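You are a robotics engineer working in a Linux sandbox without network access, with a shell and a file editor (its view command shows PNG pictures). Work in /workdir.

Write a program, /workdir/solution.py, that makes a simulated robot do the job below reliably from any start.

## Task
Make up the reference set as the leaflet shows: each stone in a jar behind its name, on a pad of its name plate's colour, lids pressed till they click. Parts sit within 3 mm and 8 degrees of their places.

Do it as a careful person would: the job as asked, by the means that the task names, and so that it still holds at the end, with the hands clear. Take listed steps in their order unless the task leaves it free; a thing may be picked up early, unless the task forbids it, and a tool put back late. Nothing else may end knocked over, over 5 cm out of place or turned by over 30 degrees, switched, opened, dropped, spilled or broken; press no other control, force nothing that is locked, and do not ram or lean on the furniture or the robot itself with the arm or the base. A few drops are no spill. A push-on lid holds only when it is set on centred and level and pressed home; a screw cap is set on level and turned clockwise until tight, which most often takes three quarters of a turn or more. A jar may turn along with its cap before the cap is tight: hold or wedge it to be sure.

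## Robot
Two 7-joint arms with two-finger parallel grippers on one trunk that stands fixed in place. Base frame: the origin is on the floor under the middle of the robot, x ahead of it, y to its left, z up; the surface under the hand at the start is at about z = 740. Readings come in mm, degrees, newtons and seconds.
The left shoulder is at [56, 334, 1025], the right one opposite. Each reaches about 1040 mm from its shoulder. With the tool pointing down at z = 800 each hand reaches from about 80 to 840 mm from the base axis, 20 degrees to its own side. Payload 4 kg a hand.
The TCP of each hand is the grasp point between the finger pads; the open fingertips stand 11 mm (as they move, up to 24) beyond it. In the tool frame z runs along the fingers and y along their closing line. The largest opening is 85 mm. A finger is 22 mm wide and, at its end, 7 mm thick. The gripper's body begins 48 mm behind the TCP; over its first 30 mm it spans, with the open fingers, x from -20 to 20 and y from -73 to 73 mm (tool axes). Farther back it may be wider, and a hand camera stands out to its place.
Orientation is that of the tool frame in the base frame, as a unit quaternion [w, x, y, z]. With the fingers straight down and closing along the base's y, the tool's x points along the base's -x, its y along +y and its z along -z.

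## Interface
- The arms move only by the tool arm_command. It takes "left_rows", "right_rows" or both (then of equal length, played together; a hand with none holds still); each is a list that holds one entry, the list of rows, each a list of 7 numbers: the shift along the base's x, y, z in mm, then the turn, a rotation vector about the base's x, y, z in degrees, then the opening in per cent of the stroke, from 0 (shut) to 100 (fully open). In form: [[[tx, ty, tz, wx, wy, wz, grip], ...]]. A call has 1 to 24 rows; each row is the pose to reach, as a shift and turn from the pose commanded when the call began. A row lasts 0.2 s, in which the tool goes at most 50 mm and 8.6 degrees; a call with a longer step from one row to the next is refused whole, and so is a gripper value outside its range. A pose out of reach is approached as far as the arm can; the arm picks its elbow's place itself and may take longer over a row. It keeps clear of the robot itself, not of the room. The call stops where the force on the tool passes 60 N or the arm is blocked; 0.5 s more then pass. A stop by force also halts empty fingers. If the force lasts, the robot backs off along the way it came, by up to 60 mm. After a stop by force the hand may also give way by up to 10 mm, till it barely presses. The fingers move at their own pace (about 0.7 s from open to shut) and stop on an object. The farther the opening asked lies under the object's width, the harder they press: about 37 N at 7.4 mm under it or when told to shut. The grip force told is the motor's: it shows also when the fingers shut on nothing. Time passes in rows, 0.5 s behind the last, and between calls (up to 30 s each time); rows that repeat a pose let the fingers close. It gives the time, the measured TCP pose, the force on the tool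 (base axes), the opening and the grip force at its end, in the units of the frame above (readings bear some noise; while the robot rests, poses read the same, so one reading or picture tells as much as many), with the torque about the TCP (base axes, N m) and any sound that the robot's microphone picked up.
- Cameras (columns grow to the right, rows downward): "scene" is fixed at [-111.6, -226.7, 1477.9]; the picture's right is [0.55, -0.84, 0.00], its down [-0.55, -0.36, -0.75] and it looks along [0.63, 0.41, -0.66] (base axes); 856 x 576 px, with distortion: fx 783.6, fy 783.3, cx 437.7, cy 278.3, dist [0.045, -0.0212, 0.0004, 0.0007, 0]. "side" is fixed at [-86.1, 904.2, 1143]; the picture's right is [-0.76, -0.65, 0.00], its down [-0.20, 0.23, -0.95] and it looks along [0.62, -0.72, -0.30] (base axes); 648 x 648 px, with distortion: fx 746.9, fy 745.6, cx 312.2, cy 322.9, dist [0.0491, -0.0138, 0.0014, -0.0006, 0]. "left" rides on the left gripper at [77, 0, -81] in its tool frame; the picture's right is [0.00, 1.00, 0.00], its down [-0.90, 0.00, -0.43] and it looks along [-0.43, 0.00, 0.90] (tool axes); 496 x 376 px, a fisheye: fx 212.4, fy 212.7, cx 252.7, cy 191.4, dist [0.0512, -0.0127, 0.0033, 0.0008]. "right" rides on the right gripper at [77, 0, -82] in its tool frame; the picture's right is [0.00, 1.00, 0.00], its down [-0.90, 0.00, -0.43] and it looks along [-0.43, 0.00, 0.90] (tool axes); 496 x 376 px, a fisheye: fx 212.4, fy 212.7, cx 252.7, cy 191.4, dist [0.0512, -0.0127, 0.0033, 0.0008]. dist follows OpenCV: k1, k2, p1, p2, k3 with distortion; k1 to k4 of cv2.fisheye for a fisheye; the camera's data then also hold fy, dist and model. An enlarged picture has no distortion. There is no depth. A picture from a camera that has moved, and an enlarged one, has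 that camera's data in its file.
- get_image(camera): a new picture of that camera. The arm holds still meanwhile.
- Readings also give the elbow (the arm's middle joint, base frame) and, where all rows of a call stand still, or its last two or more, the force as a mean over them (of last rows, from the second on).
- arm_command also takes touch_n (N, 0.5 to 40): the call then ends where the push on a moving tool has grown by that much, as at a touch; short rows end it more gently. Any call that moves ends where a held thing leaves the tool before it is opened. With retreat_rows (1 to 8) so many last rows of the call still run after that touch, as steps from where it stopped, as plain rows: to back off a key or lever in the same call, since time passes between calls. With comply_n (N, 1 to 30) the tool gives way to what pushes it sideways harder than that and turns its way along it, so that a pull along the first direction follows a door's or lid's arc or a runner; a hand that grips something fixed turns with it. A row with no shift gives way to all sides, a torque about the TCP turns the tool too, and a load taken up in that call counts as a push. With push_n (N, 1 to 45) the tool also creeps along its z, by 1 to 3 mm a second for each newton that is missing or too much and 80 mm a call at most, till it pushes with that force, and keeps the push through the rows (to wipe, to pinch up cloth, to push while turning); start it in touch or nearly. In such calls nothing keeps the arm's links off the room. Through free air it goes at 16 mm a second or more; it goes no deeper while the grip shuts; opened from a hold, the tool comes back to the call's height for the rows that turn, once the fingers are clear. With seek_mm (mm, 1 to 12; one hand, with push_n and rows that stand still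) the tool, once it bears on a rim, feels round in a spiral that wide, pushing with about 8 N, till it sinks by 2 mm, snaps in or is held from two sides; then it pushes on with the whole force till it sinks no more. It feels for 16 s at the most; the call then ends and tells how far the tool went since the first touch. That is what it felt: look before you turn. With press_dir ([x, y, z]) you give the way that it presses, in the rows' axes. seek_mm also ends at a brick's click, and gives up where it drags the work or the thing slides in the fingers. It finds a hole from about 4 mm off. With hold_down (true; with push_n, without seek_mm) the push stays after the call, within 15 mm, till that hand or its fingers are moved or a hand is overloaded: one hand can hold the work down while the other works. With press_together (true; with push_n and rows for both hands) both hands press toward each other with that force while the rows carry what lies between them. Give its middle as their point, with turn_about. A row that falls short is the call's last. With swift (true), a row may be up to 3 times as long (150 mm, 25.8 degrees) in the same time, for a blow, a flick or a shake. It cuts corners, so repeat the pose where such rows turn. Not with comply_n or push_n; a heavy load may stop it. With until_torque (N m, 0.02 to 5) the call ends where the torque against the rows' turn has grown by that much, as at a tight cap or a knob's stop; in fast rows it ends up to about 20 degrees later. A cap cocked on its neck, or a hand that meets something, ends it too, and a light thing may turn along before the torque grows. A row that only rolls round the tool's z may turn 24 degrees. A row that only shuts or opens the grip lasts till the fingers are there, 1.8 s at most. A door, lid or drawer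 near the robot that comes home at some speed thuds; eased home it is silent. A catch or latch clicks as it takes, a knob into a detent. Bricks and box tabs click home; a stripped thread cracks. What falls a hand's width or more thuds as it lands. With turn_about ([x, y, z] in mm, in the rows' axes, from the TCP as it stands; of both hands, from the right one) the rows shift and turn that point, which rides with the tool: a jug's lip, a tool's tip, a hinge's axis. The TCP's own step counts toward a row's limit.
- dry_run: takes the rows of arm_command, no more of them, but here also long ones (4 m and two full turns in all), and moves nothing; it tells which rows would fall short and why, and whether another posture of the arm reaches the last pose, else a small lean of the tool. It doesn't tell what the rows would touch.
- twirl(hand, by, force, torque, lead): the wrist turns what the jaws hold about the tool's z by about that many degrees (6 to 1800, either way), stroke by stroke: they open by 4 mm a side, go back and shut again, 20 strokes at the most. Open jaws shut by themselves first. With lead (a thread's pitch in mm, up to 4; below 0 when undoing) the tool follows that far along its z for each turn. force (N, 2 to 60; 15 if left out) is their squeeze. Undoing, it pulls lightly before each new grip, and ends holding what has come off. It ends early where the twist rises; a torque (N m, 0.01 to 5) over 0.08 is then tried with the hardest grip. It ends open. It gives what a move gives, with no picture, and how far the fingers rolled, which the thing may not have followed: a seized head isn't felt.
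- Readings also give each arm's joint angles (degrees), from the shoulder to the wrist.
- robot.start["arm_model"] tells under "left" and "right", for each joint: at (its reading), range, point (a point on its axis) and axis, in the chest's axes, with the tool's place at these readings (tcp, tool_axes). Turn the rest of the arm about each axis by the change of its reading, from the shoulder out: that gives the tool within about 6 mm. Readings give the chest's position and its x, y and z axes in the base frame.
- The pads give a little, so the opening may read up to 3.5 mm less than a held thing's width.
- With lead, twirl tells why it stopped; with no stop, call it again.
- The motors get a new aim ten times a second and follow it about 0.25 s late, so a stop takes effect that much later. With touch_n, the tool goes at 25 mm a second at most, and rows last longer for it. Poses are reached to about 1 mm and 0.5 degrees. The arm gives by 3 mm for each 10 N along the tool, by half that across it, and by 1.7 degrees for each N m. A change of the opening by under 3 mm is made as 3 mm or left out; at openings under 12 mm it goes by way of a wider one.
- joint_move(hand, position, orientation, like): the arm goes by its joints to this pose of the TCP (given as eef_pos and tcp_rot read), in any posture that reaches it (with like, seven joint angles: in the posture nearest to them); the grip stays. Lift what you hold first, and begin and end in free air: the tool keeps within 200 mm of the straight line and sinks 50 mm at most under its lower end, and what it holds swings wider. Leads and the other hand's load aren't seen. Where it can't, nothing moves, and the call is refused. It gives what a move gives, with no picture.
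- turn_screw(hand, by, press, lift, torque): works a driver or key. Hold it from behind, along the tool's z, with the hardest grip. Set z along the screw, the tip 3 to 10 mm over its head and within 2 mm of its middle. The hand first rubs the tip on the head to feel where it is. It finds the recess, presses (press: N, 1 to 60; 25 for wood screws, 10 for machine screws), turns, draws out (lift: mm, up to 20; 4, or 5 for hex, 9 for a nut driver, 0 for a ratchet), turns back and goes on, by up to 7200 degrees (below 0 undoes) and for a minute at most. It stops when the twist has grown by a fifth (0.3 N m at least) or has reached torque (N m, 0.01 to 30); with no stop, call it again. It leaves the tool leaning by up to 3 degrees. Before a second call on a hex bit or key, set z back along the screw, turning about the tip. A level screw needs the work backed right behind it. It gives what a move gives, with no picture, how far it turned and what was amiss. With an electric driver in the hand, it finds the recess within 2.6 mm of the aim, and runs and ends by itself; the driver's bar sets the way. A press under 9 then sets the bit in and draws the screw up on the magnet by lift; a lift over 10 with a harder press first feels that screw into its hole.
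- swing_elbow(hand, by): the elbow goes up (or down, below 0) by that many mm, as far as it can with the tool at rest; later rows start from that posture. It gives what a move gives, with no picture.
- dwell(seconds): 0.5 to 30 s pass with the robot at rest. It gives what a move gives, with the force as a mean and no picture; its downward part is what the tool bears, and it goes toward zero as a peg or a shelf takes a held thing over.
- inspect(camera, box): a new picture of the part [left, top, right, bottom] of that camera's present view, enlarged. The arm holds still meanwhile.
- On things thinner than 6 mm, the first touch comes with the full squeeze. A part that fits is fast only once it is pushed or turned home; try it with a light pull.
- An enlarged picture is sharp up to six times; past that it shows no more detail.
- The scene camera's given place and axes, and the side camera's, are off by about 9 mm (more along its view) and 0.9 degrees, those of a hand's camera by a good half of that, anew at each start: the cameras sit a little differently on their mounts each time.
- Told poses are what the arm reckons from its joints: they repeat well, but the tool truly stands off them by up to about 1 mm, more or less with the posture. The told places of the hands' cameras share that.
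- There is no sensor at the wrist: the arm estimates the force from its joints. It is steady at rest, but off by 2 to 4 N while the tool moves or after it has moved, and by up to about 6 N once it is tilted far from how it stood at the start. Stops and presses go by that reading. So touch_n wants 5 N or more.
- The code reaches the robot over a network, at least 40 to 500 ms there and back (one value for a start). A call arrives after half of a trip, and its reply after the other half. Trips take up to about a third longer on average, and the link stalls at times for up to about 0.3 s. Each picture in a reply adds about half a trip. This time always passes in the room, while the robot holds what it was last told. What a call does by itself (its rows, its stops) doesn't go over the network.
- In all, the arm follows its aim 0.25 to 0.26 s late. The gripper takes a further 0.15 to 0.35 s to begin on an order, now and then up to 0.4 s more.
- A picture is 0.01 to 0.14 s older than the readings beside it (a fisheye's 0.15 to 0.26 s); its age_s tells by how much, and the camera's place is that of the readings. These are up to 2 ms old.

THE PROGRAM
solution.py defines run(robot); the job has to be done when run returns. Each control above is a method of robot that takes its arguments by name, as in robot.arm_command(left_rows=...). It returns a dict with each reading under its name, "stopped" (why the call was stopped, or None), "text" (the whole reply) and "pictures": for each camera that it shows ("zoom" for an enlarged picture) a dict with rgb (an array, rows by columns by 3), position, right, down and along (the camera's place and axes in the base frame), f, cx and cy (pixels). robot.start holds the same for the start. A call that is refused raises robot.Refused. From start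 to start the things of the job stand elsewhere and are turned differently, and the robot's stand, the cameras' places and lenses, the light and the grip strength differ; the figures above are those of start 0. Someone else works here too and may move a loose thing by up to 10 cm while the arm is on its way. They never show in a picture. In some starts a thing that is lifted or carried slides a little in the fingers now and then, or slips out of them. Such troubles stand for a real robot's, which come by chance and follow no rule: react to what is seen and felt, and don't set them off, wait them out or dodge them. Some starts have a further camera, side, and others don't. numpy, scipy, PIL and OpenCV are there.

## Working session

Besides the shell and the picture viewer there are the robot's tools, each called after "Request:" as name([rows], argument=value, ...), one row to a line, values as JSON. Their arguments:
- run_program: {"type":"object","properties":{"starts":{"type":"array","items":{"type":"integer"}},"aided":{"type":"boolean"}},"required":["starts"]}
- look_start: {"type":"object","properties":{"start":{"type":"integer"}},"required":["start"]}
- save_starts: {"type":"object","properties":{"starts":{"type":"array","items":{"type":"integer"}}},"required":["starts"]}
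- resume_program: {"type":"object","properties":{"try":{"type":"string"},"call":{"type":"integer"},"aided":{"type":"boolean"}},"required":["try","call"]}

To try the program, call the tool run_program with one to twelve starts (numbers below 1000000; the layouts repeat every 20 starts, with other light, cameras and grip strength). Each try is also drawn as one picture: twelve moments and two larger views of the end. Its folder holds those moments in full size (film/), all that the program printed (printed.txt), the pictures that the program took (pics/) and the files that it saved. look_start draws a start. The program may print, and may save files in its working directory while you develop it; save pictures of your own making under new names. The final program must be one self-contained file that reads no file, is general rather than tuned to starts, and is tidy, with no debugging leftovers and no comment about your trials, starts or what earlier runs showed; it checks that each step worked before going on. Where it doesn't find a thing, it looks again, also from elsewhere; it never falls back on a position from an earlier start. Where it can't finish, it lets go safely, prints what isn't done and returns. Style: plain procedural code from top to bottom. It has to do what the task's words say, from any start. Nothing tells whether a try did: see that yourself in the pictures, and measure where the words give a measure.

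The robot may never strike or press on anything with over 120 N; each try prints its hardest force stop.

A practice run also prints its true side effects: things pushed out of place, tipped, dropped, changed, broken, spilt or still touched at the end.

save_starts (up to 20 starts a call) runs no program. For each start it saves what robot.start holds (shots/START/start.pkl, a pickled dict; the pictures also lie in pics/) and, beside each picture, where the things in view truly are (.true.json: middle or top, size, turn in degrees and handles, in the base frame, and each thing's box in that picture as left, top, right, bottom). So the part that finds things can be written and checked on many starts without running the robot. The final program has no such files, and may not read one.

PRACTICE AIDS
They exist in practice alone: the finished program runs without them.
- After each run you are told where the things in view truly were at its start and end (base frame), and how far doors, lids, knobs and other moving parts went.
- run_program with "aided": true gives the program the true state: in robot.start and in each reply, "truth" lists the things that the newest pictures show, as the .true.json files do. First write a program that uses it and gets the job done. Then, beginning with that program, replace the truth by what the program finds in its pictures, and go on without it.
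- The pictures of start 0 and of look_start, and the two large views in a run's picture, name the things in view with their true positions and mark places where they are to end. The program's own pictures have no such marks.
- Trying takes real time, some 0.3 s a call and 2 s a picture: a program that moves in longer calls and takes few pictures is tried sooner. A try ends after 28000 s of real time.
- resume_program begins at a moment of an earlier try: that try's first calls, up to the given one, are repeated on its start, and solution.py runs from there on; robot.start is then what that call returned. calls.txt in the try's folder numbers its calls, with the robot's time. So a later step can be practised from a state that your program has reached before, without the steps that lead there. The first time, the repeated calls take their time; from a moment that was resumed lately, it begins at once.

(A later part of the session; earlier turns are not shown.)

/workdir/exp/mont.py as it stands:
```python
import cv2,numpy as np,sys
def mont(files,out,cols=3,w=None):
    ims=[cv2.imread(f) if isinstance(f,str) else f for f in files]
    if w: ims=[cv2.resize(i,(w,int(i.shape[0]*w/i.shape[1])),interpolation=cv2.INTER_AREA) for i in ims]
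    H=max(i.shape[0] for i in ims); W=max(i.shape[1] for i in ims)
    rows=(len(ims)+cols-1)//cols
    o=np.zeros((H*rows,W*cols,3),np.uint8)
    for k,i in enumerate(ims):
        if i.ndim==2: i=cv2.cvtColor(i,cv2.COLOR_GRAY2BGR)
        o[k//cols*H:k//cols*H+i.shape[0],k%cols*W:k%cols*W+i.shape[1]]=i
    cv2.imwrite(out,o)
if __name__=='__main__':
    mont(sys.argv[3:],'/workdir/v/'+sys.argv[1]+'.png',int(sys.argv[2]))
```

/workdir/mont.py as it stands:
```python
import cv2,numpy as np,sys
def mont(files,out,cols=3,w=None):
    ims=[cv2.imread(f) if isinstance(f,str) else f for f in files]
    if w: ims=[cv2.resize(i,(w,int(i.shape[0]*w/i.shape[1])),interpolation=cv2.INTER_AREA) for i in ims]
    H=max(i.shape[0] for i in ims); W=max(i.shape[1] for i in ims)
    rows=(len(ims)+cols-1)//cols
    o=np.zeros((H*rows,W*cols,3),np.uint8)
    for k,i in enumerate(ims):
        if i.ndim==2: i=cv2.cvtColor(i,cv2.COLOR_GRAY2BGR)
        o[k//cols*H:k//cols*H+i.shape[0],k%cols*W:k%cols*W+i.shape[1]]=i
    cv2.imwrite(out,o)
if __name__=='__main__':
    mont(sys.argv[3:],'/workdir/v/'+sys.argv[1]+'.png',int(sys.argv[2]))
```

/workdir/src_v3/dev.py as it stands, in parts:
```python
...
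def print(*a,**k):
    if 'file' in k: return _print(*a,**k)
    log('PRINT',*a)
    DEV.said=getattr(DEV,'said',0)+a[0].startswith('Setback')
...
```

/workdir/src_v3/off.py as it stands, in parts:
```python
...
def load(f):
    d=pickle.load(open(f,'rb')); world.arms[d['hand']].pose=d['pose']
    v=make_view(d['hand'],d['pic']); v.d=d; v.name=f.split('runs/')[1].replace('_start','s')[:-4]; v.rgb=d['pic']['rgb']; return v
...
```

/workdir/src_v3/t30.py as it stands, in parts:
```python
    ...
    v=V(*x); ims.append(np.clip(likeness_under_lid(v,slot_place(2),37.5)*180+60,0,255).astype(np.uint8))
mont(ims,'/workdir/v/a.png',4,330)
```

View /workdir/runs/047_start776/film.png

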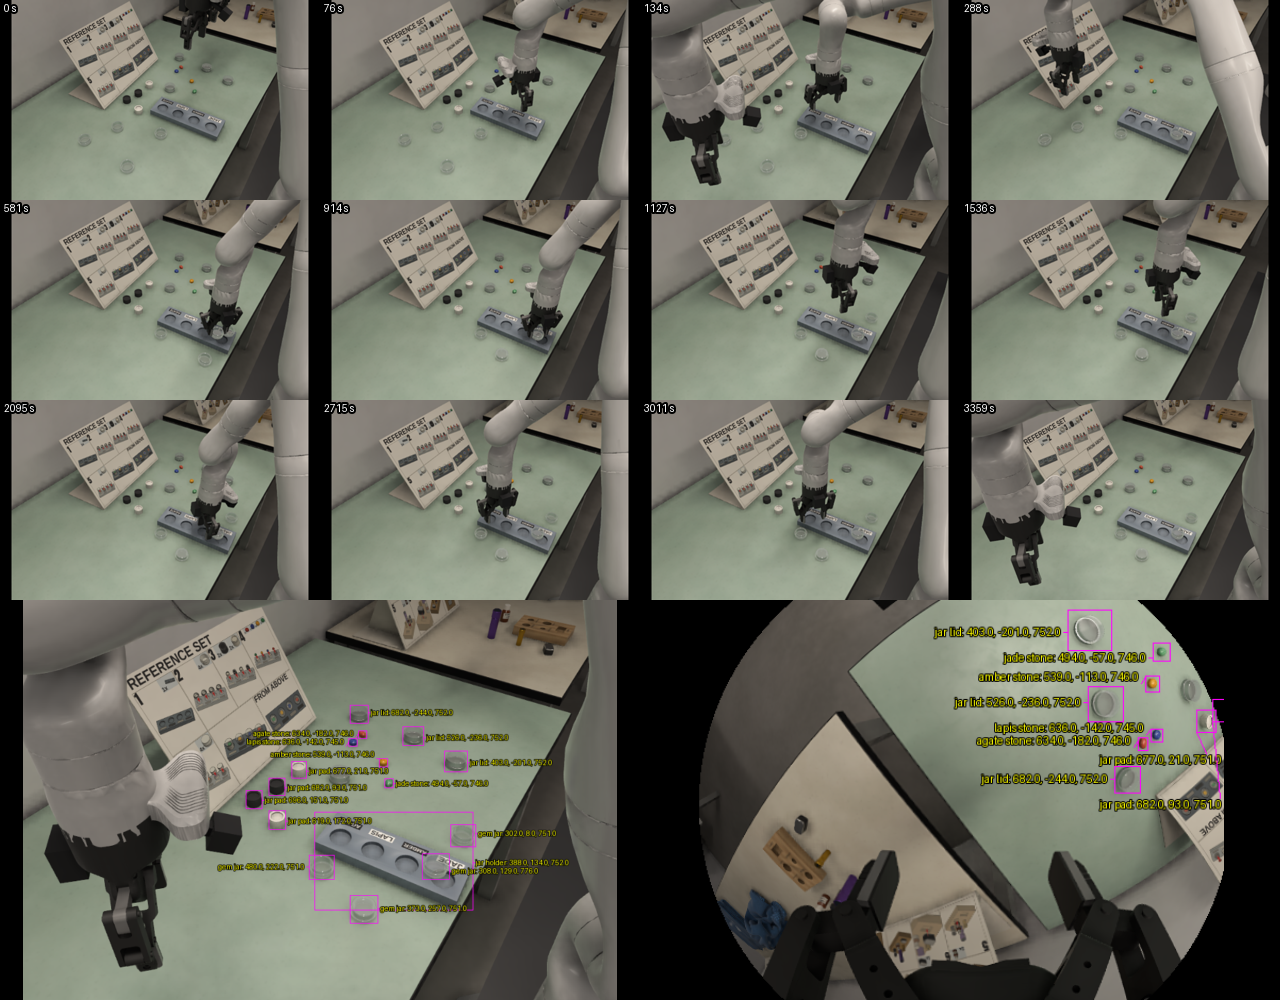

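```bash
cd /workdir/src; cat > pm.py <<'E'
import sys,glob,cv2,json,numpy as np
sys.path.insert(0,'/workdir')
from mont import mont
d,a,b=sys.argv[1],int(sys.argv[2]),int(sys.argv[3]); cols=int(sys.argv[4]) if len(sys.argv)>4 else 6; w=1560//cols
F=sorted(((int(f.split('/')[-1].split('_')[0]),f) for f in glob.glob(f'/workdir/runs/{d}/pics/*_zoom.png')))
ims=[]
for n,f in F:
    if a<=n<=b:
        im=cv2.imread(f); s=w/max(im.shape[:2]); im=cv2.resize(im,None,fx=s,fy=s,interpolation=cv2.INTER_AREA); j=json.load(open(f[:-3]+'json'))
        cv2.putText(im,f"{n} {np.round(j['position']).astype(int).tolist()}",(2,14),0,.45,(0,255,255),1); ims.append(im)
print(len(ims)); mont(ims,'/workdir/v/a.png',cols)
E
python3 pm.py 047_start776 105 200; sed -n '100,135p' ../runs/047_start776/calls.txt | tr '\n' ';' | sed 's/ s arm_command/a/g; s/ s inspect/I/g'
```

```text
27
100 214.3a;101 215.8a;102 217.4a;103 219.2a;104 219.6I;105 220.3I;106 222.2a;107 224.2a;108 225.6a;109 243.2a;110 244.7a;111 246.3a;112 247.9a;113 248.3I;114 249.1I;115 250.9a;116 253.2a;117 254.7a;118 255.1I;119 257.4a;120 259.1a;121 261.4a;122 261.8I;123 262.5I;124 263.2I;125 264.1I;126 266.5a;127 269.5a;128 270.0I;129 272.4a;130 272.9I;131 273.6I;132 276.9a;133 277.3I;134 278.1I;135 280.6a;
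```

View /workdir/v/a.png

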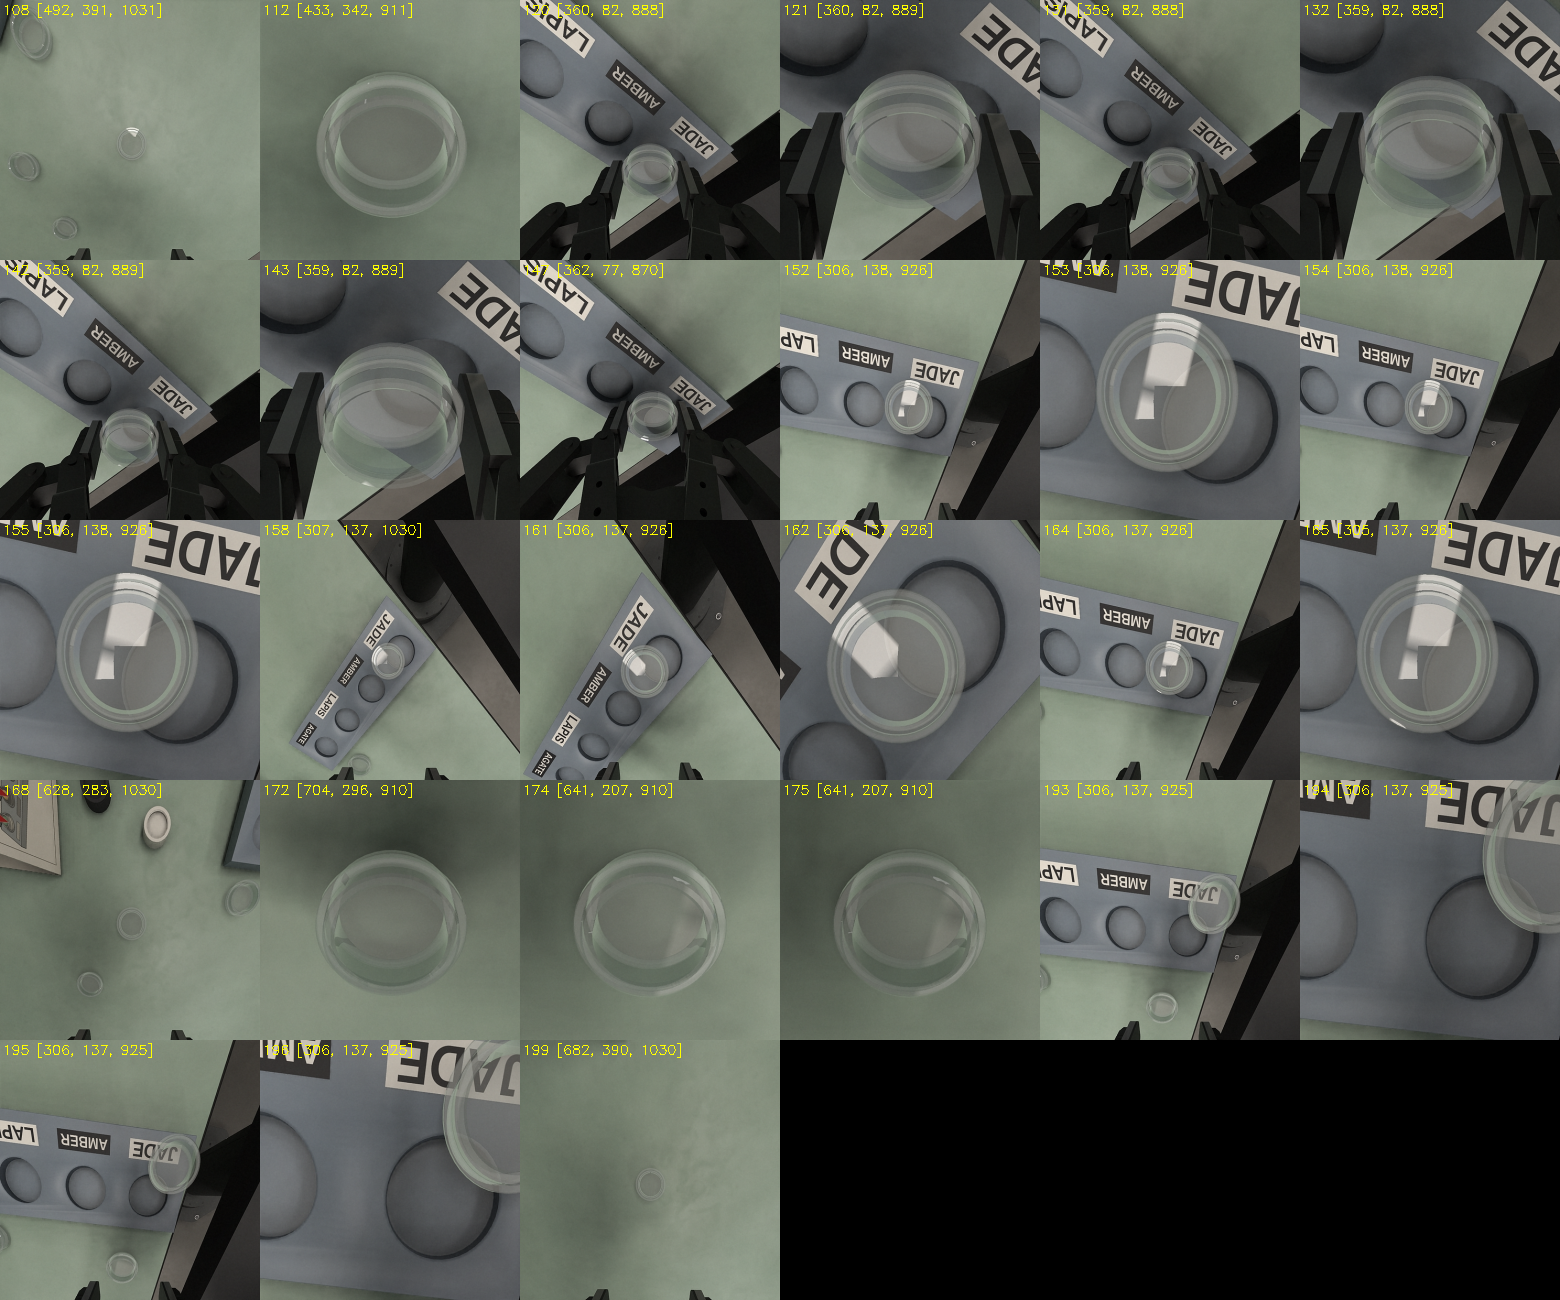

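```bash
cd /workdir/src; python3 pm.py 047_start776 30 108; sed -n '26,100p' ../runs/047_start776/calls.txt | tr '\n' ';' | sed 's/ s arm_command/a/g; s/ s inspect/I/g'
```

```text
18
26 48.6a;27 50.1a;28 50.6I;29 52.8a;30 54.5a;31 55.0I;32 58.8a;33 59.3I;34 61.3a;35 63.5a;36 64.0I;37 67.8a;38 68.2I;39 70.4a;40 72.3a;41 72.8I;42 76.4a;43 76.9I;44 78.9a;45 81.0a;46 81.5I;47 85.2a;48 87.4a;49 90.2a;50 91.6a;51 93.4a;52 95.9a;53 100.9a;54 105.5a;55 107.4a;56 107.9I;57 110.1a;58 112.1a;59 112.5I;60 116.3a;61 116.8I;62 118.8a;63 121.0a;64 121.5I;65 125.3a;66 125.7I;67 128.0a;68 130.0a;69 130.5I;70 134.1a;71 134.6I;72 136.8a;73 139.0a;74 139.4I;75 145.2a;76 147.4a;77 150.3a;78 151.9a;79 153.6a;80 159.2a;81 164.2a;82 167.0 s joint_move;83 169.3a;84 171.0a;85 171.5I;86 173.9a;87 176.0a;88 176.5I;89 178.4a;90 181.4a;91 183.6a;92 185.1a;93 186.7a;94 190.5a;95 190.9I;96 191.7I;97 193.6a;98 195.3a;99 196.7a;100 214.3a;
```

View /workdir/v/a.png

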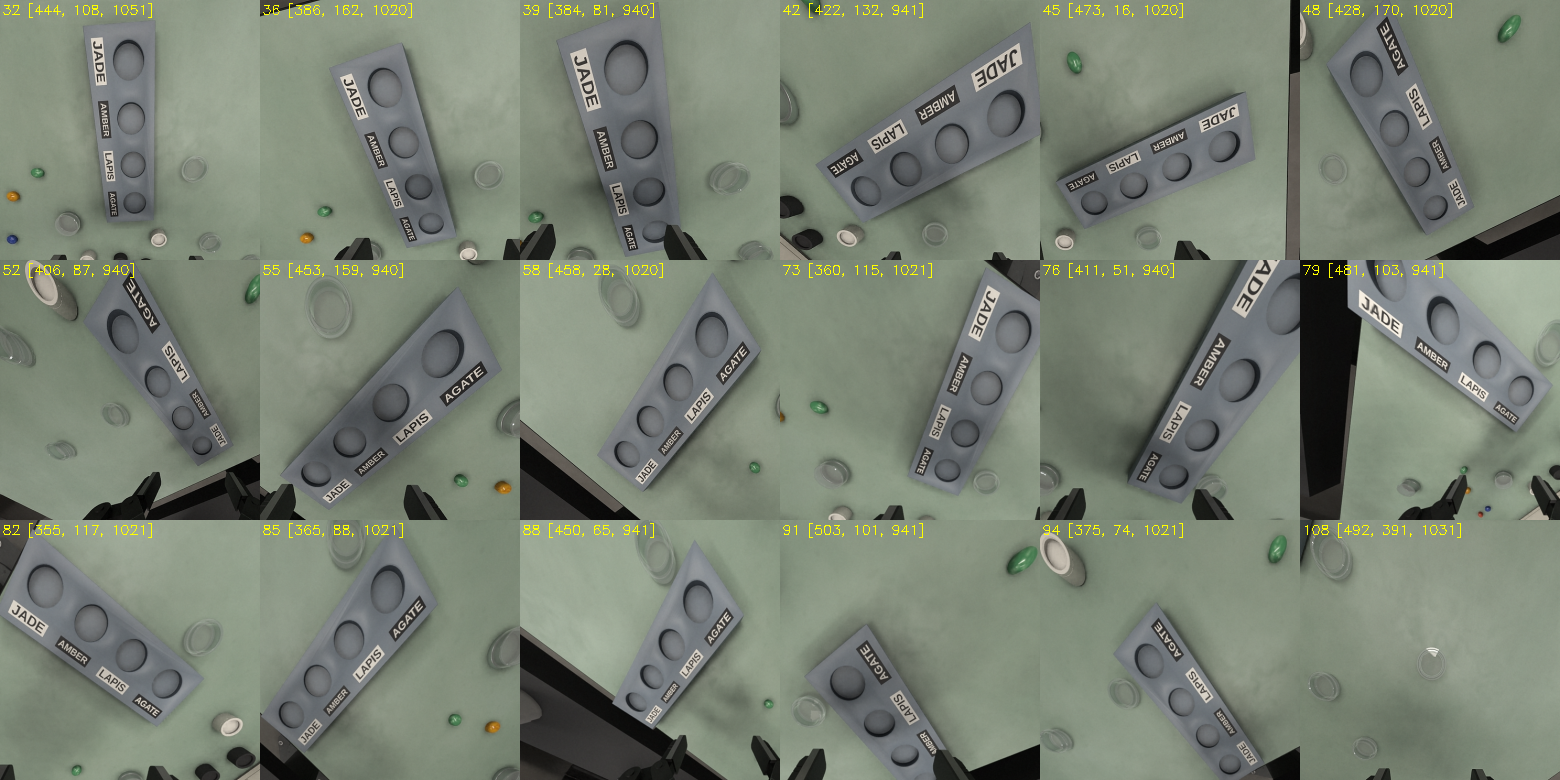

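```bash
cd /workdir; ls; wc -l src/*; cat src/p1_head.py src/p2_motion.py
```

```text
__pycache__
cl.py
ev.sh
exp
final_v1.py
final_v2.py
final_v3.py
mont.py
pics
runs
shots
solution.py
src
src_v1
src_v2
src_v3
start0
summ.py
v
   160 src/aid_task.py
     6 src/build.sh
   104 src/dev.py
    34 src/drop.py
     2 src/ed.py
    16 src/flip.py
    37 src/off.py
    27 src/off2.py
   150 src/p1_head.py
   225 src/p2_motion.py
   235 src/p3_camera.py
   225 src/p4_parts.py
   731 src/p5_task.py
    10 src/padstat.py
    11 src/pm.py
    12 src/prof.py
    17 src/seatstat.py
    22 src/strayset.py
    17 src/t1.py
    17 src/t10.py
    14 src/t11.py
    19 src/t12.py
     9 src/t13.py
    14 src/t14.py
     8 src/t15.py
    13 src/t16.py
    13 src/t17.py
    24 src/t18.py
    14 src/t19.py
    17 src/t2.py
    26 src/t20.py
    17 src/t21.py
    22 src/t22.py
    13 src/t23.py
    15 src/t24.py
    47 src/t25.py
    12 src/t26.py
    19 src/t27.py
    25 src/t28.py
    23 src/t29.py
    14 src/t3.py
     6 src/t30.py
    11 src/t31.py
    27 src/t32.py
    14 src/t33.py
    11 src/t4.py
    37 src/t5.py
    40 src/t6.py
     9 src/t7.py
    26 src/t8.py
    23 src/t9.py
    30 src/throw.py
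  2670 total
"""Makes up the gemstone reference set in the leaflet's order: jars, pads, stones, lids.

Lengths are in mm and angles in degrees. A pose is [x, y, z, yaw, pitch, roll] of the TCP, with the
fingers straight down at zero pitch and roll. Heights of parts are counted from the table.
"""
from functools import lru_cache
from itertools import product
from types import SimpleNamespace

import cv2
import numpy as np
from scipy.optimize import least_squares
from scipy.spatial.transform import Rotation

HANDS = ('left', 'right')
SIDE = {'left': 1, 'right': -1}
SHOULDER = {'left': np.array([56., 334.]), 'right': np.array([56., -334.])}
PARKING = {'left': np.array([450., 560.]), 'right': np.array([480., -480.])}
EASY_POSTURE = [-20, 20, -10, 85, 0, 75, 160]
FINGERS_DOWN = Rotation.from_euler('y', 180, degrees=True)
STROKE = 85.
# How far the fingertips stand beyond the TCP, against the opening.
TIP_REACH = ([0, 16, 32, 40, 45, 55, 70, 85], [24.2, 24.3, 23.4, 22.6, 22., 20.2, 16.4, 10.9])
# The table's nominal height, which each arm corrects by touch, and the height over it that clears everything.
TABLE_HEIGHT, HIGH = 740., 290.
# Beyond the reach of the upright hand, the fingers slant outward by up to this much.
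MOST_LEAN = 28
# A hand's camera rides this far behind and above the TCP.
EYE_BEHIND, EYE_ABOVE = 77., 81.
# How far a hand camera is likely to sit off its given place and axes.
MOUNT_PLAY = np.array([4, 4, 8, 0.5, 0.5, 0.5])

# The holder's frame: x runs from JADE to AGATE, y away from the name plates.
HOLDER_SIZE = (270., 90., 25.)
SLOT_X = (-99., -33., 33., 99.)
POCKET_Y, JAR_TOP = 10., 38.
PLATE_Y, PLATE_SIZE, PLATE_TOP = -29.07, (48., 15.), 25.75
PLATE_SHADE = (1, -1, 1, -1)
HOLDER_TINT = np.array([0.03, 0.15])
LEAFLET_WIDTH, LEAFLET_HEIGHT, LEAFLET_DEPTH, LEAFLET_SLOPE = 420., 265., 215., np.radians(61)

STEPS = (('jar',) * 4,
         ('white pad', 'black pad', 'white pad', 'black pad'),
         ('jade', 'amber', 'lapis', 'agate'),
         ('lid',) * 4)
# These two are of clear plastic, and are easily taken for each other from afar.
CLEAR = {'jar', 'lid'}

# Radius and height of the circular edges that show on each round part.
RINGS = {'jar': ((16.5, 22), (16.5, 5), (20, 5), (20, 16), (22.4, 16), (20, 0)),
         'pad': ((16, 21.5), (12.2, 20.5), (13, 22), (11.5, 18), (16, 0)),
         'lid': ((22.8, 21.5), (20.4, 8.5), (23, 8.5), (20.4, 21.3), (23, 0))}
UPTURNED_RINGS = {'jar': tuple((radius, 22 - height) for radius, height in RINGS['jar']),
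                  'pad': ((16, 22), (16, 0)),
                  'lid': tuple((radius, 24 - height) for radius, height in RINGS['lid'])}
# Those of them that tell a part in its slot from what lies under it. A lid stands a little high till it is pressed.
SEATED_RINGS = {'jar': ((16.5, 5), (22.4, 16)),
                'pad': ((16, 21.5), (12.2, 20.5)),
                'lid': ((22.8, 23), (23, 10), (20.4, 10))}

# The fingers come down `margin` wider than the part, with their tips to `hold` above its underside, and shut
# in stages to `squeezes` under its width. Its underside has to pass the `rim`, is let go at `release`,
# and ends at `seat`. To turn it over, they `pinch` it so far from their middle and their tips, and `swing`
# from one pitch to another.
ROUND_PART = dict(margin=14, pinch=(6, 5), swing=(-40, 50))
HANDLING = {'jar': dict(ROUND_PART, hold=9, squeezes=(8,), rim=25, release=14, seat=16),
            'pad': dict(ROUND_PART, hold=9, squeezes=(1, 4), rim=38, release=30, seat=20),
            'lid': dict(ROUND_PART, hold=7, squeezes=(8,), rim=38, release=31, seat=32),
            'stone': dict(margin=11, pinch=(1, 4), swing=(-40, 63),
                          hold=2, squeezes=(4,), rim=43, release=40, seat=37.5)}


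def part_kind(family, length, width, height, tint=(0, 0), shade=0):
    """Tint is the log ratios of red and blue to green, and shade the log brightness; both less the table's."""
    return SimpleNamespace(family=family, length=length, width=width, height=height, tint=np.array(tint), shade=shade,
                           **HANDLING[family])


KINDS = {'jar': part_kind('jar', 45, 45, 22),
         'white pad': part_kind('pad', 32, 32, 22, shade=0.45),
         'black pad': part_kind('pad', 32, 32, 22, shade=-0.9),
         'jade': part_kind('stone', 22, 17, 12, (-0.3, -0.2)),
         'amber': part_kind('stone', 20.8, 18.8, 12.7, (0.43, -0.93)),
         'lapis': part_kind('stone', 20, 20, 11.4, (-0.09, 0.63)),
         'agate': part_kind('stone', 22, 16, 12, (0.76, -0.15)),
         'lid': part_kind('lid', 46, 46, 24)}

# All that the program has found out so far; begin() fills it.
world = SimpleNamespace()


class Setback(Exception):
    """A step didn't go as planned and has to be looked at again."""


# ---------------------------------------------------------------- geometry

def heading(yaw):
    return np.array([np.cos(np.radians(yaw)), np.sin(np.radians(yaw))])


def wrap(angle, period=360):
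    return (angle + period / 2) % period - period / 2


def distance(a, b):
    return float(np.hypot(a[0] - b[0], a[1] - b[1]))


def from_frame(points, frame):
    """Takes points from a level frame [x, y, yaw] to the base frame."""
    points = np.array(points, float)
    c, s = heading(frame[2])
    points[..., :2] = points[..., :2] @ np.array([[c, s], [-s, c]]) + frame[:2]
    return points


def into_frame(points, frame):
    points = np.array(points, float)
    c, s = heading(frame[2])
    points[..., :2] = (points[..., :2] - frame[:2]) @ np.array([[c, -s], [s, c]])
    return points


def slot_place(slot):
    return from_frame([SLOT_X[slot], POCKET_Y], world.holder)


def off_holder(points):
    """How far the points lie outside the holder's outline, seen from above."""
    return (np.abs(into_frame(points, world.holder)[..., :2]) - np.array(HOLDER_SIZE[:2]) / 2).max(-1)


def stack_top(slot):
    """The height of what has been built up in a slot."""
    return max([0] + [KINDS[step[slot]].seat + KINDS[step[slot]].height for step in STEPS[:world.layers[slot]]])


def tip_reach(gap):
    return float(np.interp(gap, *TIP_REACH))


def attitude(pose):
    return Rotation.from_euler('ZYX', pose[3:], degrees=True) * FINGERS_DOWN


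def pose_at(hand, place, height, yaw):
    arm = world.arms[hand]
    return np.array([place[0], place[1], arm.table + height, yaw, arm.lean, 0.])


# ---------------------------------------------------------------- moving the arms

def reading(hand, name):
    return world.readings[f'{hand}_{name}']


def measured_pose(hand, near_yaw):
    w, x, y, z = reading(hand, 'tcp_rot')
    angles = (Rotation.from_quat([x, y, z, w]) * FINGERS_DOWN.inv()).as_euler('ZYX', degrees=True)
    angles[0] = near_yaw + wrap(angles[0] - near_yaw)
    return np.r_[reading(hand, 'eef_pos'), angles]


def command(hand, poses, grips=None, **options):
    """Plays the poses as one call and keeps track of where the arm is aiming afterwards."""
    arm = world.arms[hand]
    back = attitude(arm.aim).inv()
    rows = [np.r_[pose[:3] - arm.aim[:3], (attitude(pose) * back).as_rotvec(degrees=True), grip].tolist()
            for pose, grip in zip(poses, grips or [arm.grip] * len(poses))]
    reply = world.robot.arm_command(**{f'{hand}_rows': [rows]}, **options)
    world.readings.update(reply)
    world.clicked |= 'snap' in reply['text']
    arm.pose = measured_pose(hand, (arm.aim[3] + poses[-1][3]) / 2)
    error = arm.pose - poses[-1]
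    arm.aim = poses[-1] + np.where((np.abs(error) > 1.5) | bool(reply['stopped']), error, 0.2 * error)
    return reply


def move(hand, goal, step=40., **options):
    """Goes to the pose in a straight line; returns why it was stopped, or None."""
    while True:
        start = world.arms[hand].aim
        span = goal - start
        count = int(np.ceil(max(np.linalg.norm(span[:3]) / step, np.linalg.norm(span[3:]) / 8, 1)))
        poses = [start + span * (i + 1) / count for i in range(min(count, 20))]
        reply = command(hand, poses + poses[-1:] * 2, **options)
        if reply['stopped'] or count <= 20:
            return reply['stopped']
        if np.abs(world.arms[hand].pose - poses[-1]).max() > 10:
            return 'out of reach'


def go(hand, goal):
    """A move through free air, which has to arrive."""
    for _ in range(2):
        stopped = move(hand, goal)
        if stopped:
            raise Setback(f'the {hand} hand was stopped: {stopped}')
        if np.abs(world.arms[hand].pose - goal).max() < 1.5:
            return
    if np.abs(world.arms[hand].pose - goal).max() > 10:
        world.arms[hand].cramped = True
        raise Setback(f'the {hand} hand fell short')


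def at_height(hand, height):
    goal = world.arms[hand].aim.copy()
    goal[2] = world.arms[hand].table + height
    return goal


def height_of(hand):
    return world.arms[hand].pose[2] - world.arms[hand].table


def lower(hand, goal):
    """Goes down gently till the goal or a touch that lasts; returns how far short of the goal it ended."""
    arm = world.arms[hand]
    for _ in range(4):
        before = arm.pose[2]
        move(hand, goal, step=3., touch_n=6.)
        if arm.pose[2] - goal[2] < 3 or before - arm.pose[2] < 0.8:
            break
    return arm.pose[2] - goal[2]


def set_gap(hand, gap):
    """Moves the fingers. A soft part may quiver between them and halt them, and then the order is repeated."""
    arm = world.arms[hand]
    arm.grip = float(np.clip(100 * gap / STROKE, 0, 100))
    for _ in range(4):
        if not command(hand, [arm.aim] * 3)['stopped']:
            break
    return reading(hand, 'finger_gap')


def azimuth(hand, place):
    dx, dy = place[:2] - SHOULDER[hand]
    return np.degrees(np.arctan2(dy, dx))


def wrist_yaws(hand, place, yaw, period):
    """All yaws equal to this one, up to the period, that the wrist can take at the place.

    A leaning hand has to keep its fingers pointing away from the shoulder, whatever yaw is asked.
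    """
    least, most, period = (155, 205, 10) if world.arms[hand].lean else (15, 265, period)
    return [y for y in wrap(yaw, period) + np.arange(-360, 361, period)
            if least <= SIDE[hand] * (y - azimuth(hand, place)) <= most]


def easy_yaw(hand, place):
    """The yaw nearest to straight ahead that the wrist can take at the place."""
    return SIDE[hand] * max(0., SIDE[hand] * azimuth(hand, place) + 15)


def reach_at(height, lean=0):
    return np.sqrt(733. ** 2 - (height + 25) ** 2) + 4.5 * lean


def reaches(hand, place, lean=0):
    return distance(place, SHOULDER[hand]) < reach_at(90, lean) and place[0] > 200


def lean_for(hand, place):
    return 0 if reaches(hand, place) else 3 + min(lean for lean in range(MOST_LEAN) if reaches(hand, place, lean))


def pulled_in(hand, place, height, lean=0):
    """The nearest place that the hand reaches with ease at this height: neither at full stretch nor cramped."""
    radius = np.clip(distance(place, SHOULDER[hand]), 170 + 0.8 * height, reach_at(height, lean) - 15)
    return SHOULDER[hand] + radius * heading(azimuth(hand, place))


def hand_points(pose, gap):
    """Points on the outside of the fingers, the gripper, the wrist and the camera."""
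    tip, half = tip_reach(gap), gap / 2
    outline = [(tip, half), (tip, half + 7), (tip - 18, half + 9), (tip - 34, half + 16), (-30, 58), (-48, 73)]
    points = [(x, side * y, z) for z, y in outline for x in (-11, 0, 11) for side in (-1, 1)]
    points += [(x, y, z) for x in (-20, 20) for y in (-73, -35, 0, 35, 73) for z in (-48, -78)]
    points += [(x, y, z) for x in (58, 105) for y in (-20, 20) for z in (-68, -110)]
    points += [(*(radius * heading(a)), z) for a in range(0, 360, 30) for radius, z in ((50, -80), (65, -140))]
    points += [(110, y, -145) for y in (-45, 0, 45)]
    return attitude(pose).apply(points) + pose[:3]


def leaflet_room(points):
    """Least distance of the points, with z counted from the table, from the leaflet and its stand."""
    if world.leaflet is None:
        return np.inf
    back, along, up = into_frame(points, world.leaflet).T
    return np.max([up * np.cos(LEAFLET_SLOPE) - back * np.sin(LEAFLET_SLOPE), back - LEAFLET_DEPTH,
                   np.abs(along) - LEAFLET_WIDTH / 2, up - LEAFLET_HEIGHT], 0).min()


def room(points, apart_from=None):
    """Least distance of the points from all that stands on the table, but for one part or slot."""
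    posts = [(part.place, KINDS[part.name].length / 2, KINDS[part.name].height)
             for part in world.parts if part is not apart_from]
    posts += [(slot_place(slot), 23, stack_top(slot)) for slot in range(4) if slot != apart_from]
    rooms = [np.maximum(np.linalg.norm(points[:, :2] - place, axis=1) - radius, points[:, 2] - top).min()
             for place, radius, top in posts]
    if points[:, 2].min() < HOLDER_SIZE[2] - 1:
        rooms.append(np.maximum(off_holder(points), points[:, 2] - HOLDER_SIZE[2]).min())
    return min(rooms + [leaflet_room(points) - 8])


def yaw_room(hand, place, height, gap, yaw, apart_from):
    """Ranks a yaw by the room that it leaves round the hand, then by how little the wrist has to turn."""
    points = hand_points(np.array([place[0], place[1], height, yaw, 0, 0]), gap)
    return min(room(points, apart_from), 14.) - 0.005 * abs(yaw - world.arms[hand].aim[3])


def travel(hand, goal):
    """Rises, crosses over, round the leaflet if need be, and comes down to the goal."""
    arm = world.arms[hand]
    start, end = arm.aim.copy(), goal.copy()
    start[2] = end[2] = max(start[2], goal[2])
    if start[2] > arm.aim[2] + 3:
        start[:2] = pulled_in(hand, start, start[2] - arm.table, start[4])
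        if distance(start, arm.aim) > 1 and height_of(hand) < 85:
            go(hand, at_height(hand, 90))
    if end[2] > goal[2] + 3:
        end[:2] = pulled_in(hand, end, end[2] - arm.table, end[4])

    def room_on_way(a, b):
        return min(leaflet_room(hand_points(pose - [0, 0, arm.table, 0, 0, 0], STROKE * arm.grip / 100))
                   for pose in np.linspace(a, b, 25))

    way = [start, end]
    if world.leaflet is not None:
        enough = min(20, room_on_way(start, start) - 2, room_on_way(end, end) - 2)
        for back in (50, 100, 150, 200, 250):
            if room_on_way(*way[len(way) // 2 - 1:len(way) // 2 + 1]) > enough:
                break
            shift = np.r_[-back * heading(world.leaflet[2]), 0, 0, 0, 0]
            way = [start, start + shift, end + shift, end]
    for pose in way + [goal]:
        if np.abs(pose - arm.aim).max() > 0.5:
            go(hand, pose)


def wound_up(hand, leeway=(110, 65, 65, 90, 70, 70, np.inf)):
    """Tells if the arm has swung round into a posture from which its joints soon meet their limits."""
    return world.arms[hand].cramped or (np.abs(np.subtract(reading(hand, 'joint angles'), EASY_POSTURE)) > leeway).any()


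def park(hand):
    """Takes the hand to its own side of the table, and the arm into an easy posture."""
    arm, pose = world.arms[hand], pose_at(hand, PARKING[hand], HIGH, easy_yaw(hand, PARKING[hand]))
    try:
        travel(hand, pose)
    except Setback:
        if not wound_up(hand) or height_of(hand) < 150:
            raise
    if wound_up(hand, 30):
        world.readings.update(world.robot.joint_move(hand=hand, position=pose[:3].tolist(),
                                                     orientation=np.roll(attitude(pose).as_quat(), 1).tolist(),
                                                     like=EASY_POSTURE))
        arm.aim, arm.pose, arm.cramped = pose, measured_pose(hand, pose[3]), False


def parked(hand):
    return distance(world.arms[hand].aim, PARKING[hand]) < 10


def take_turn(hand):
    """Gets the other arm out of this one's way, and this one into an easy posture."""
    other = HANDS[1 - HANDS.index(hand)]
    if not parked(other):
        park(other)
    if wound_up(hand):
        park(hand)
```

```bash
cd /workdir; cat src/p3_camera.py
```

```text
# ---------------------------------------------------------------- the hand cameras

def axes_of(picture):
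    u, _, vt = np.linalg.svd([picture['right'], picture['down'], picture['along']])
    return u @ vt


def make_view(hand, picture):
    """Splits a picture into log brightness and two log colour ratios: red and blue against green."""
    arm, axes = world.arms[hand], axes_of(picture)
    tones = np.log(picture['rgb'].astype(np.float32) + 8)
    return SimpleNamespace(hand=hand, pose=arm.pose.copy(), axes=axes, place=arm.pose[:3] + arm.eye @ axes,
                           focal=picture['f'], middle=np.array([picture['cx'], picture['cy']]),
                           size=np.array(tones.shape[1::-1]), light=blurred(tones.mean(2), 0.8),
                           colour=blurred(tones[..., ::2] - tones[..., 1:2], 1))


def look(hand, centre, radius):
    """An enlarged picture of the space round a point."""
    arm = world.arms[hand]
    lens = arm.lens
    rim = np.array([[*(centre[:2] + radius * heading(a)), arm.table + centre[2] + up]
                    for a in range(0, 360, 20) for up in (-13, 13)])
    rays = attitude(arm.pose).inv().apply(rim - arm.pose[:3]) @ arm.eye_axes.T - arm.eye - arm.mount[:3]
    across = np.hypot(rays[:, 0], rays[:, 1])[:, None] + 1e-9
    angle = np.minimum(np.arctan2(across, rays[:, 2:]), 0.95)
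    bent = angle * np.polyval([*lens['dist'][3::-1], 1], angle ** 2)
    pixels = [lens['cx'], lens['cy']] + lens['f'] * bent * rays[:, :2] / across
    size = np.array(lens['rgb'].shape[1::-1])
    low = np.clip(pixels.min(0), 0, size - 40)
    high = np.clip(pixels.max(0), low + 40, size)
    reply = world.robot.inspect(camera=hand, box=[int(edge) for edge in (*low, *high)])
    return make_view(hand, reply['pictures']['zoom'])


def camera_of(view, mount=None):
    """The camera's true axes and place, with z counted from the table."""
    arm = world.arms[view.hand]
    mount = arm.mount if mount is None else mount
    return (cv2.Rodrigues(np.radians(mount[3:]))[0] @ view.axes,
            view.place + mount[:3] @ view.axes - [0, 0, arm.table])


def project(view, points, mount=None):
    axes, place = camera_of(view, mount)
    rays = (points - place) @ axes.T
    return view.middle + view.focal * rays[..., :2] / np.maximum(rays[..., 2:], 1)


def in_picture(view, pixels):
    return ((pixels > 2) & (pixels < view.size - 3)).all(-1)


def sample(image, pixels):
    """The image's values at an array of pixels with two leading axes."""
    return cv2.remap(image, pixels.astype(np.float32), None, cv2.INTER_LINEAR, borderMode=cv2.BORDER_REPLICATE)


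def blurred(image, sigma):
    return cv2.GaussianBlur(image, (0, 0), sigma)


def level_grid(centre, half, step, height):
    """Points of a level square; the first axis runs along x and the second along y."""
    steps = np.arange(-half, half + step / 2, step)
    x, y = np.meshgrid(centre[0] + steps, centre[1] + steps, indexing='ij')
    return np.dstack([x, y, np.full_like(x, height)])


def clear_of_hand(view, points):
    """Which points are in the picture and short of the direction in which the fingers begin."""
    rays = attitude(view.pose).inv().apply((points - camera_of(view)[1]).reshape(-1, 3)).reshape(points.shape)
    return in_picture(view, project(view, points)) & (-rays[..., 0] < 0.64 * rays[..., 2])


def behind_leaflet(points):
    if world.leaflet is None:
        return np.zeros(points.shape[:-1], bool)
    local = into_frame(points, world.leaflet)
    return (local[..., 0] > 0) & (np.abs(local[..., 1]) < LEAFLET_WIDTH / 2 + local[..., 0])


def greenness(view):
    return -view.colour.mean(2)


def normals_in(view, points, normals, mount=None):
    """Where level edges show, which way they face in the picture, and the pixels per mm across them."""
    pixels = project(view, points, mount)
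    along = project(view, points + 0.1 * np.cross([0, 0, 1], normals), mount) - pixels
    across = along[:, ::-1] * [1, -1] / (np.linalg.norm(along, axis=1)[:, None] + 1e-9)
    scale = 10 * ((project(view, points + 0.1 * normals, mount) - pixels) * across).sum(1)
    return pixels, across * np.sign(scale)[:, None], np.abs(scale)


def steepest_steps(image, pixels, across, window, signs=1):
    """Searches across each edge for the steepest step of its sign; gives its place and its size."""
    offsets = np.outer(window, np.linspace(-1, 1, 41)) * np.ones((len(pixels), 1))
    probes = pixels[:, None] + offsets[..., None] * across[:, None]
    nudge = 0.7 * across[:, None]
    slope = (sample(image, probes + nudge) - sample(image, probes - nudge)) * np.reshape(signs, (-1, 1))
    best = slope.argmax(1)[:, None]
    size = np.take_along_axis(slope, best, 1)
    weight = np.clip(slope - size / 2, 0, None) * (np.abs(offsets - np.take_along_axis(offsets, best, 1)) < 2)
    offset = (weight * offsets).sum(1) / (weight.sum(1) + 1e-9)
    return pixels + offset[:, None] * across, (size * (best > 0) * (best < 40))[:, 0]


# ---------------------------------------------------------------- finding the holder

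def rectangle(centre, size, height):
    """Points along a level rectangle's sides, and their outward normals."""
    points, normals = [], []
    for axis in (0, 1):
        for side in (-1, 1):
            for along in np.arange(2 - size[1 - axis] / 2, size[1 - axis] / 2 - 1.9, (1., 2.)[axis]):
                offset, normal = np.zeros(3), np.zeros(3)
                offset[axis], offset[1 - axis], normal[axis] = side * size[axis] / 2, along, side
                points.append(offset + [*centre, height])
                normals.append(normal)
    return np.array(points), np.array(normals)


@lru_cache(None)
def holder_edges():
    """The edges of the four plates (groups 0 to 3) and of the top face (group 4), in the holder's frame."""
    shapes = [rectangle((x, PLATE_Y), PLATE_SIZE, PLATE_TOP) for x in SLOT_X]
    shapes.append(rectangle((0, 0), HOLDER_SIZE[:2], HOLDER_SIZE[2]))
    groups = np.concatenate([np.full(len(points), k) for k, (points, _) in enumerate(shapes)])
    return np.vstack([s[0] for s in shapes]), np.vstack([s[1] for s in shapes]), groups


def match_holder(view, holder, mount, window):
    """Pairs points on the holder's edges with steps in the picture, within the window in mm."""
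    model, normals, groups = holder_edges()
    points, normals = from_frame(model, holder), from_frame(normals, [0, 0, holder[2]])
    pixels, across, scale = normals_in(view, points, normals, mount)
    window = np.clip(window * scale, 2.5, 40)
    signs = np.array([-shade for shade in PLATE_SHADE] + [1])[groups]
    on_plate, plate_step = steepest_steps(view.light, pixels, across, window, signs)
    on_rim, rim_step = steepest_steps(greenness(view), pixels, across, window, signs)
    far_side = ((camera_of(view)[1] - points) * normals).sum(1) < 0
    good = np.where(groups < 4, plate_step > 0.07, (rim_step > 0.025) & far_side) & in_picture(view, pixels)
    return SimpleNamespace(view=view, model=model[good], groups=groups[good],
                           found=np.where((groups < 4)[:, None], on_plate, on_rim)[good],
                           across=(across / np.maximum(scale, 0.3)[:, None])[good])


def misfit(match, holder, mount):
    """How far the matched steps lie from the holder's edges, in mm."""
    return ((project(match.view, from_frame(match.model, holder), mount) - match.found) * match.across).sum(1)


def plates_matched(match, holder, mount, tolerance):
    close = np.abs(misfit(match, holder, mount)) < tolerance
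    ends = np.abs(np.abs(match.model[:, 1] - PLATE_Y) - PLATE_SIZE[1] / 2) > 0.1
    return sum((close & (match.groups == k) & ends).sum() >= 8 and (close & (match.groups == k) & ~ends).sum() >= 20
               for k in range(4))


def solve_holder(matches, holder, mount, spread):
    """The holder's frame that suits the matches best; an uncalibrated camera may shift on its mount too."""
    def errors(holder, mount):
        return np.concatenate([np.where(m.groups < 4, 1., 0.5) * misfit(m, holder, mount) for m in matches])

    if world.arms[matches[0].view.hand].calibrated:
        return least_squares(errors, holder, args=(mount,), loss='cauchy', f_scale=spread).x, mount
    best = least_squares(lambda x: np.r_[errors(x[:3], x[3:]), 0.3 * spread * x[3:] / MOUNT_PLAY],
                         np.r_[holder, mount], loss='cauchy', f_scale=spread).x
    return best[:3], best[3:]


def fit_holder(view, holder, mount, windows):
    """Refines the holder's frame in one picture, and counts the plates that bear it out."""
    for window in windows:
        match = match_holder(view, holder, mount, window)
        if len(match.model) < 40:
            return SimpleNamespace(holder=holder, match=match, plates=0)
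        holder, mount = solve_holder([match], holder, mount, window / 4)
    return SimpleNamespace(holder=holder, match=match, plates=plates_matched(match, holder, mount, 0.6))


@lru_cache(None)
def holder_stencil(yaw):
    """What plates and outline look like from above, at 2 mm a cell."""
    x, y, _ = into_frame(level_grid((0, 0), 150, 2, 0), [0, 0, yaw]).transpose(2, 0, 1)
    plates = np.zeros_like(x)
    for middle, shade in zip(SLOT_X, PLATE_SHADE):
        outside = np.maximum(np.abs(x - middle) - PLATE_SIZE[0] / 2, np.abs(y - PLATE_Y) - PLATE_SIZE[1] / 2)
        plates += shade * (2. * (outside < 0) - (outside < 5))
    outside = np.maximum(np.abs(x) - HOLDER_SIZE[0] / 2, np.abs(y) - HOLDER_SIZE[1] / 2)
    return np.dstack([plates, 0.3 * np.sign(outside) * (np.abs(outside) < 7)]).astype(np.float32)


def search_holder(view, around, reach, yaws):
    """Looks for the holder within reach of a place and at these yaws; answers like fit_holder."""
    arm = world.arms[view.hand]
    grid = level_grid(around, 150 + reach, 2, HOLDER_SIZE[2])
    seen = (clear_of_hand(view, grid) & ~behind_leaflet(grid)).astype(np.float32)
    images = view.light, 4 * greenness(view)
    fits = []
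    for rise in (0,) if arm.calibrated else (0, -11, 11, -22, 22):
        mount = arm.mount + [0, 0, rise, 0, 0, 0]
        layers = [sample(image, project(view, grid, mount)) for image in images]
        features = np.dstack([seen * np.clip(layer - blurred(seen * layer, 6) / (blurred(seen, 6) + 1e-6), -0.3, 0.3)
                              for layer in layers])
        guesses = []
        for yaw in yaws:
            scores = cv2.matchTemplate(features, holder_stencil(round(yaw)), cv2.TM_CCORR)
            i, j = np.unravel_index(scores.argmax(), scores.shape)
            guesses.append((scores[i, j], *grid[i + 75, j + 75, :2], yaw))
        fits.append(fit_holder(view, np.array(max(guesses)[1:]), mount, (5, 4, 2.5, 1.5, 1)))
        if fits[-1].plates == 4:
            break
    return max(fits, key=lambda fit: fit.plates)


def fit_mount(hand, views):
    """Finds how the camera really sits on the hand from pictures of the holder; tells if they all agree."""
    arm = world.arms[hand]
    fits = [search_holder(view, world.holder, 30, world.holder[2:]) for view in views]
    fits = [fit for fit in fits if fit.plates >= 3]
    if len(fits) < 3:
        return False
    holder, mount, matches = fits[0].holder, arm.mount, [fit.match for fit in fits]
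    for spread in (5, 1, 0.3):
        holder, mount = solve_holder(matches, holder, mount, spread)
    for window in (3, 1.5, 1.2):
        matches = [match_holder(view, holder, mount, window) for view in views]
        holder, mount = solve_holder(matches, holder, mount, window / 3)
    if sum(plates_matched(match, holder, mount, 1.) >= 2 for match in matches) < len(views) - 1:
        return False
    world.holder, arm.mount, arm.calibrated = holder, mount, True
    return True
```

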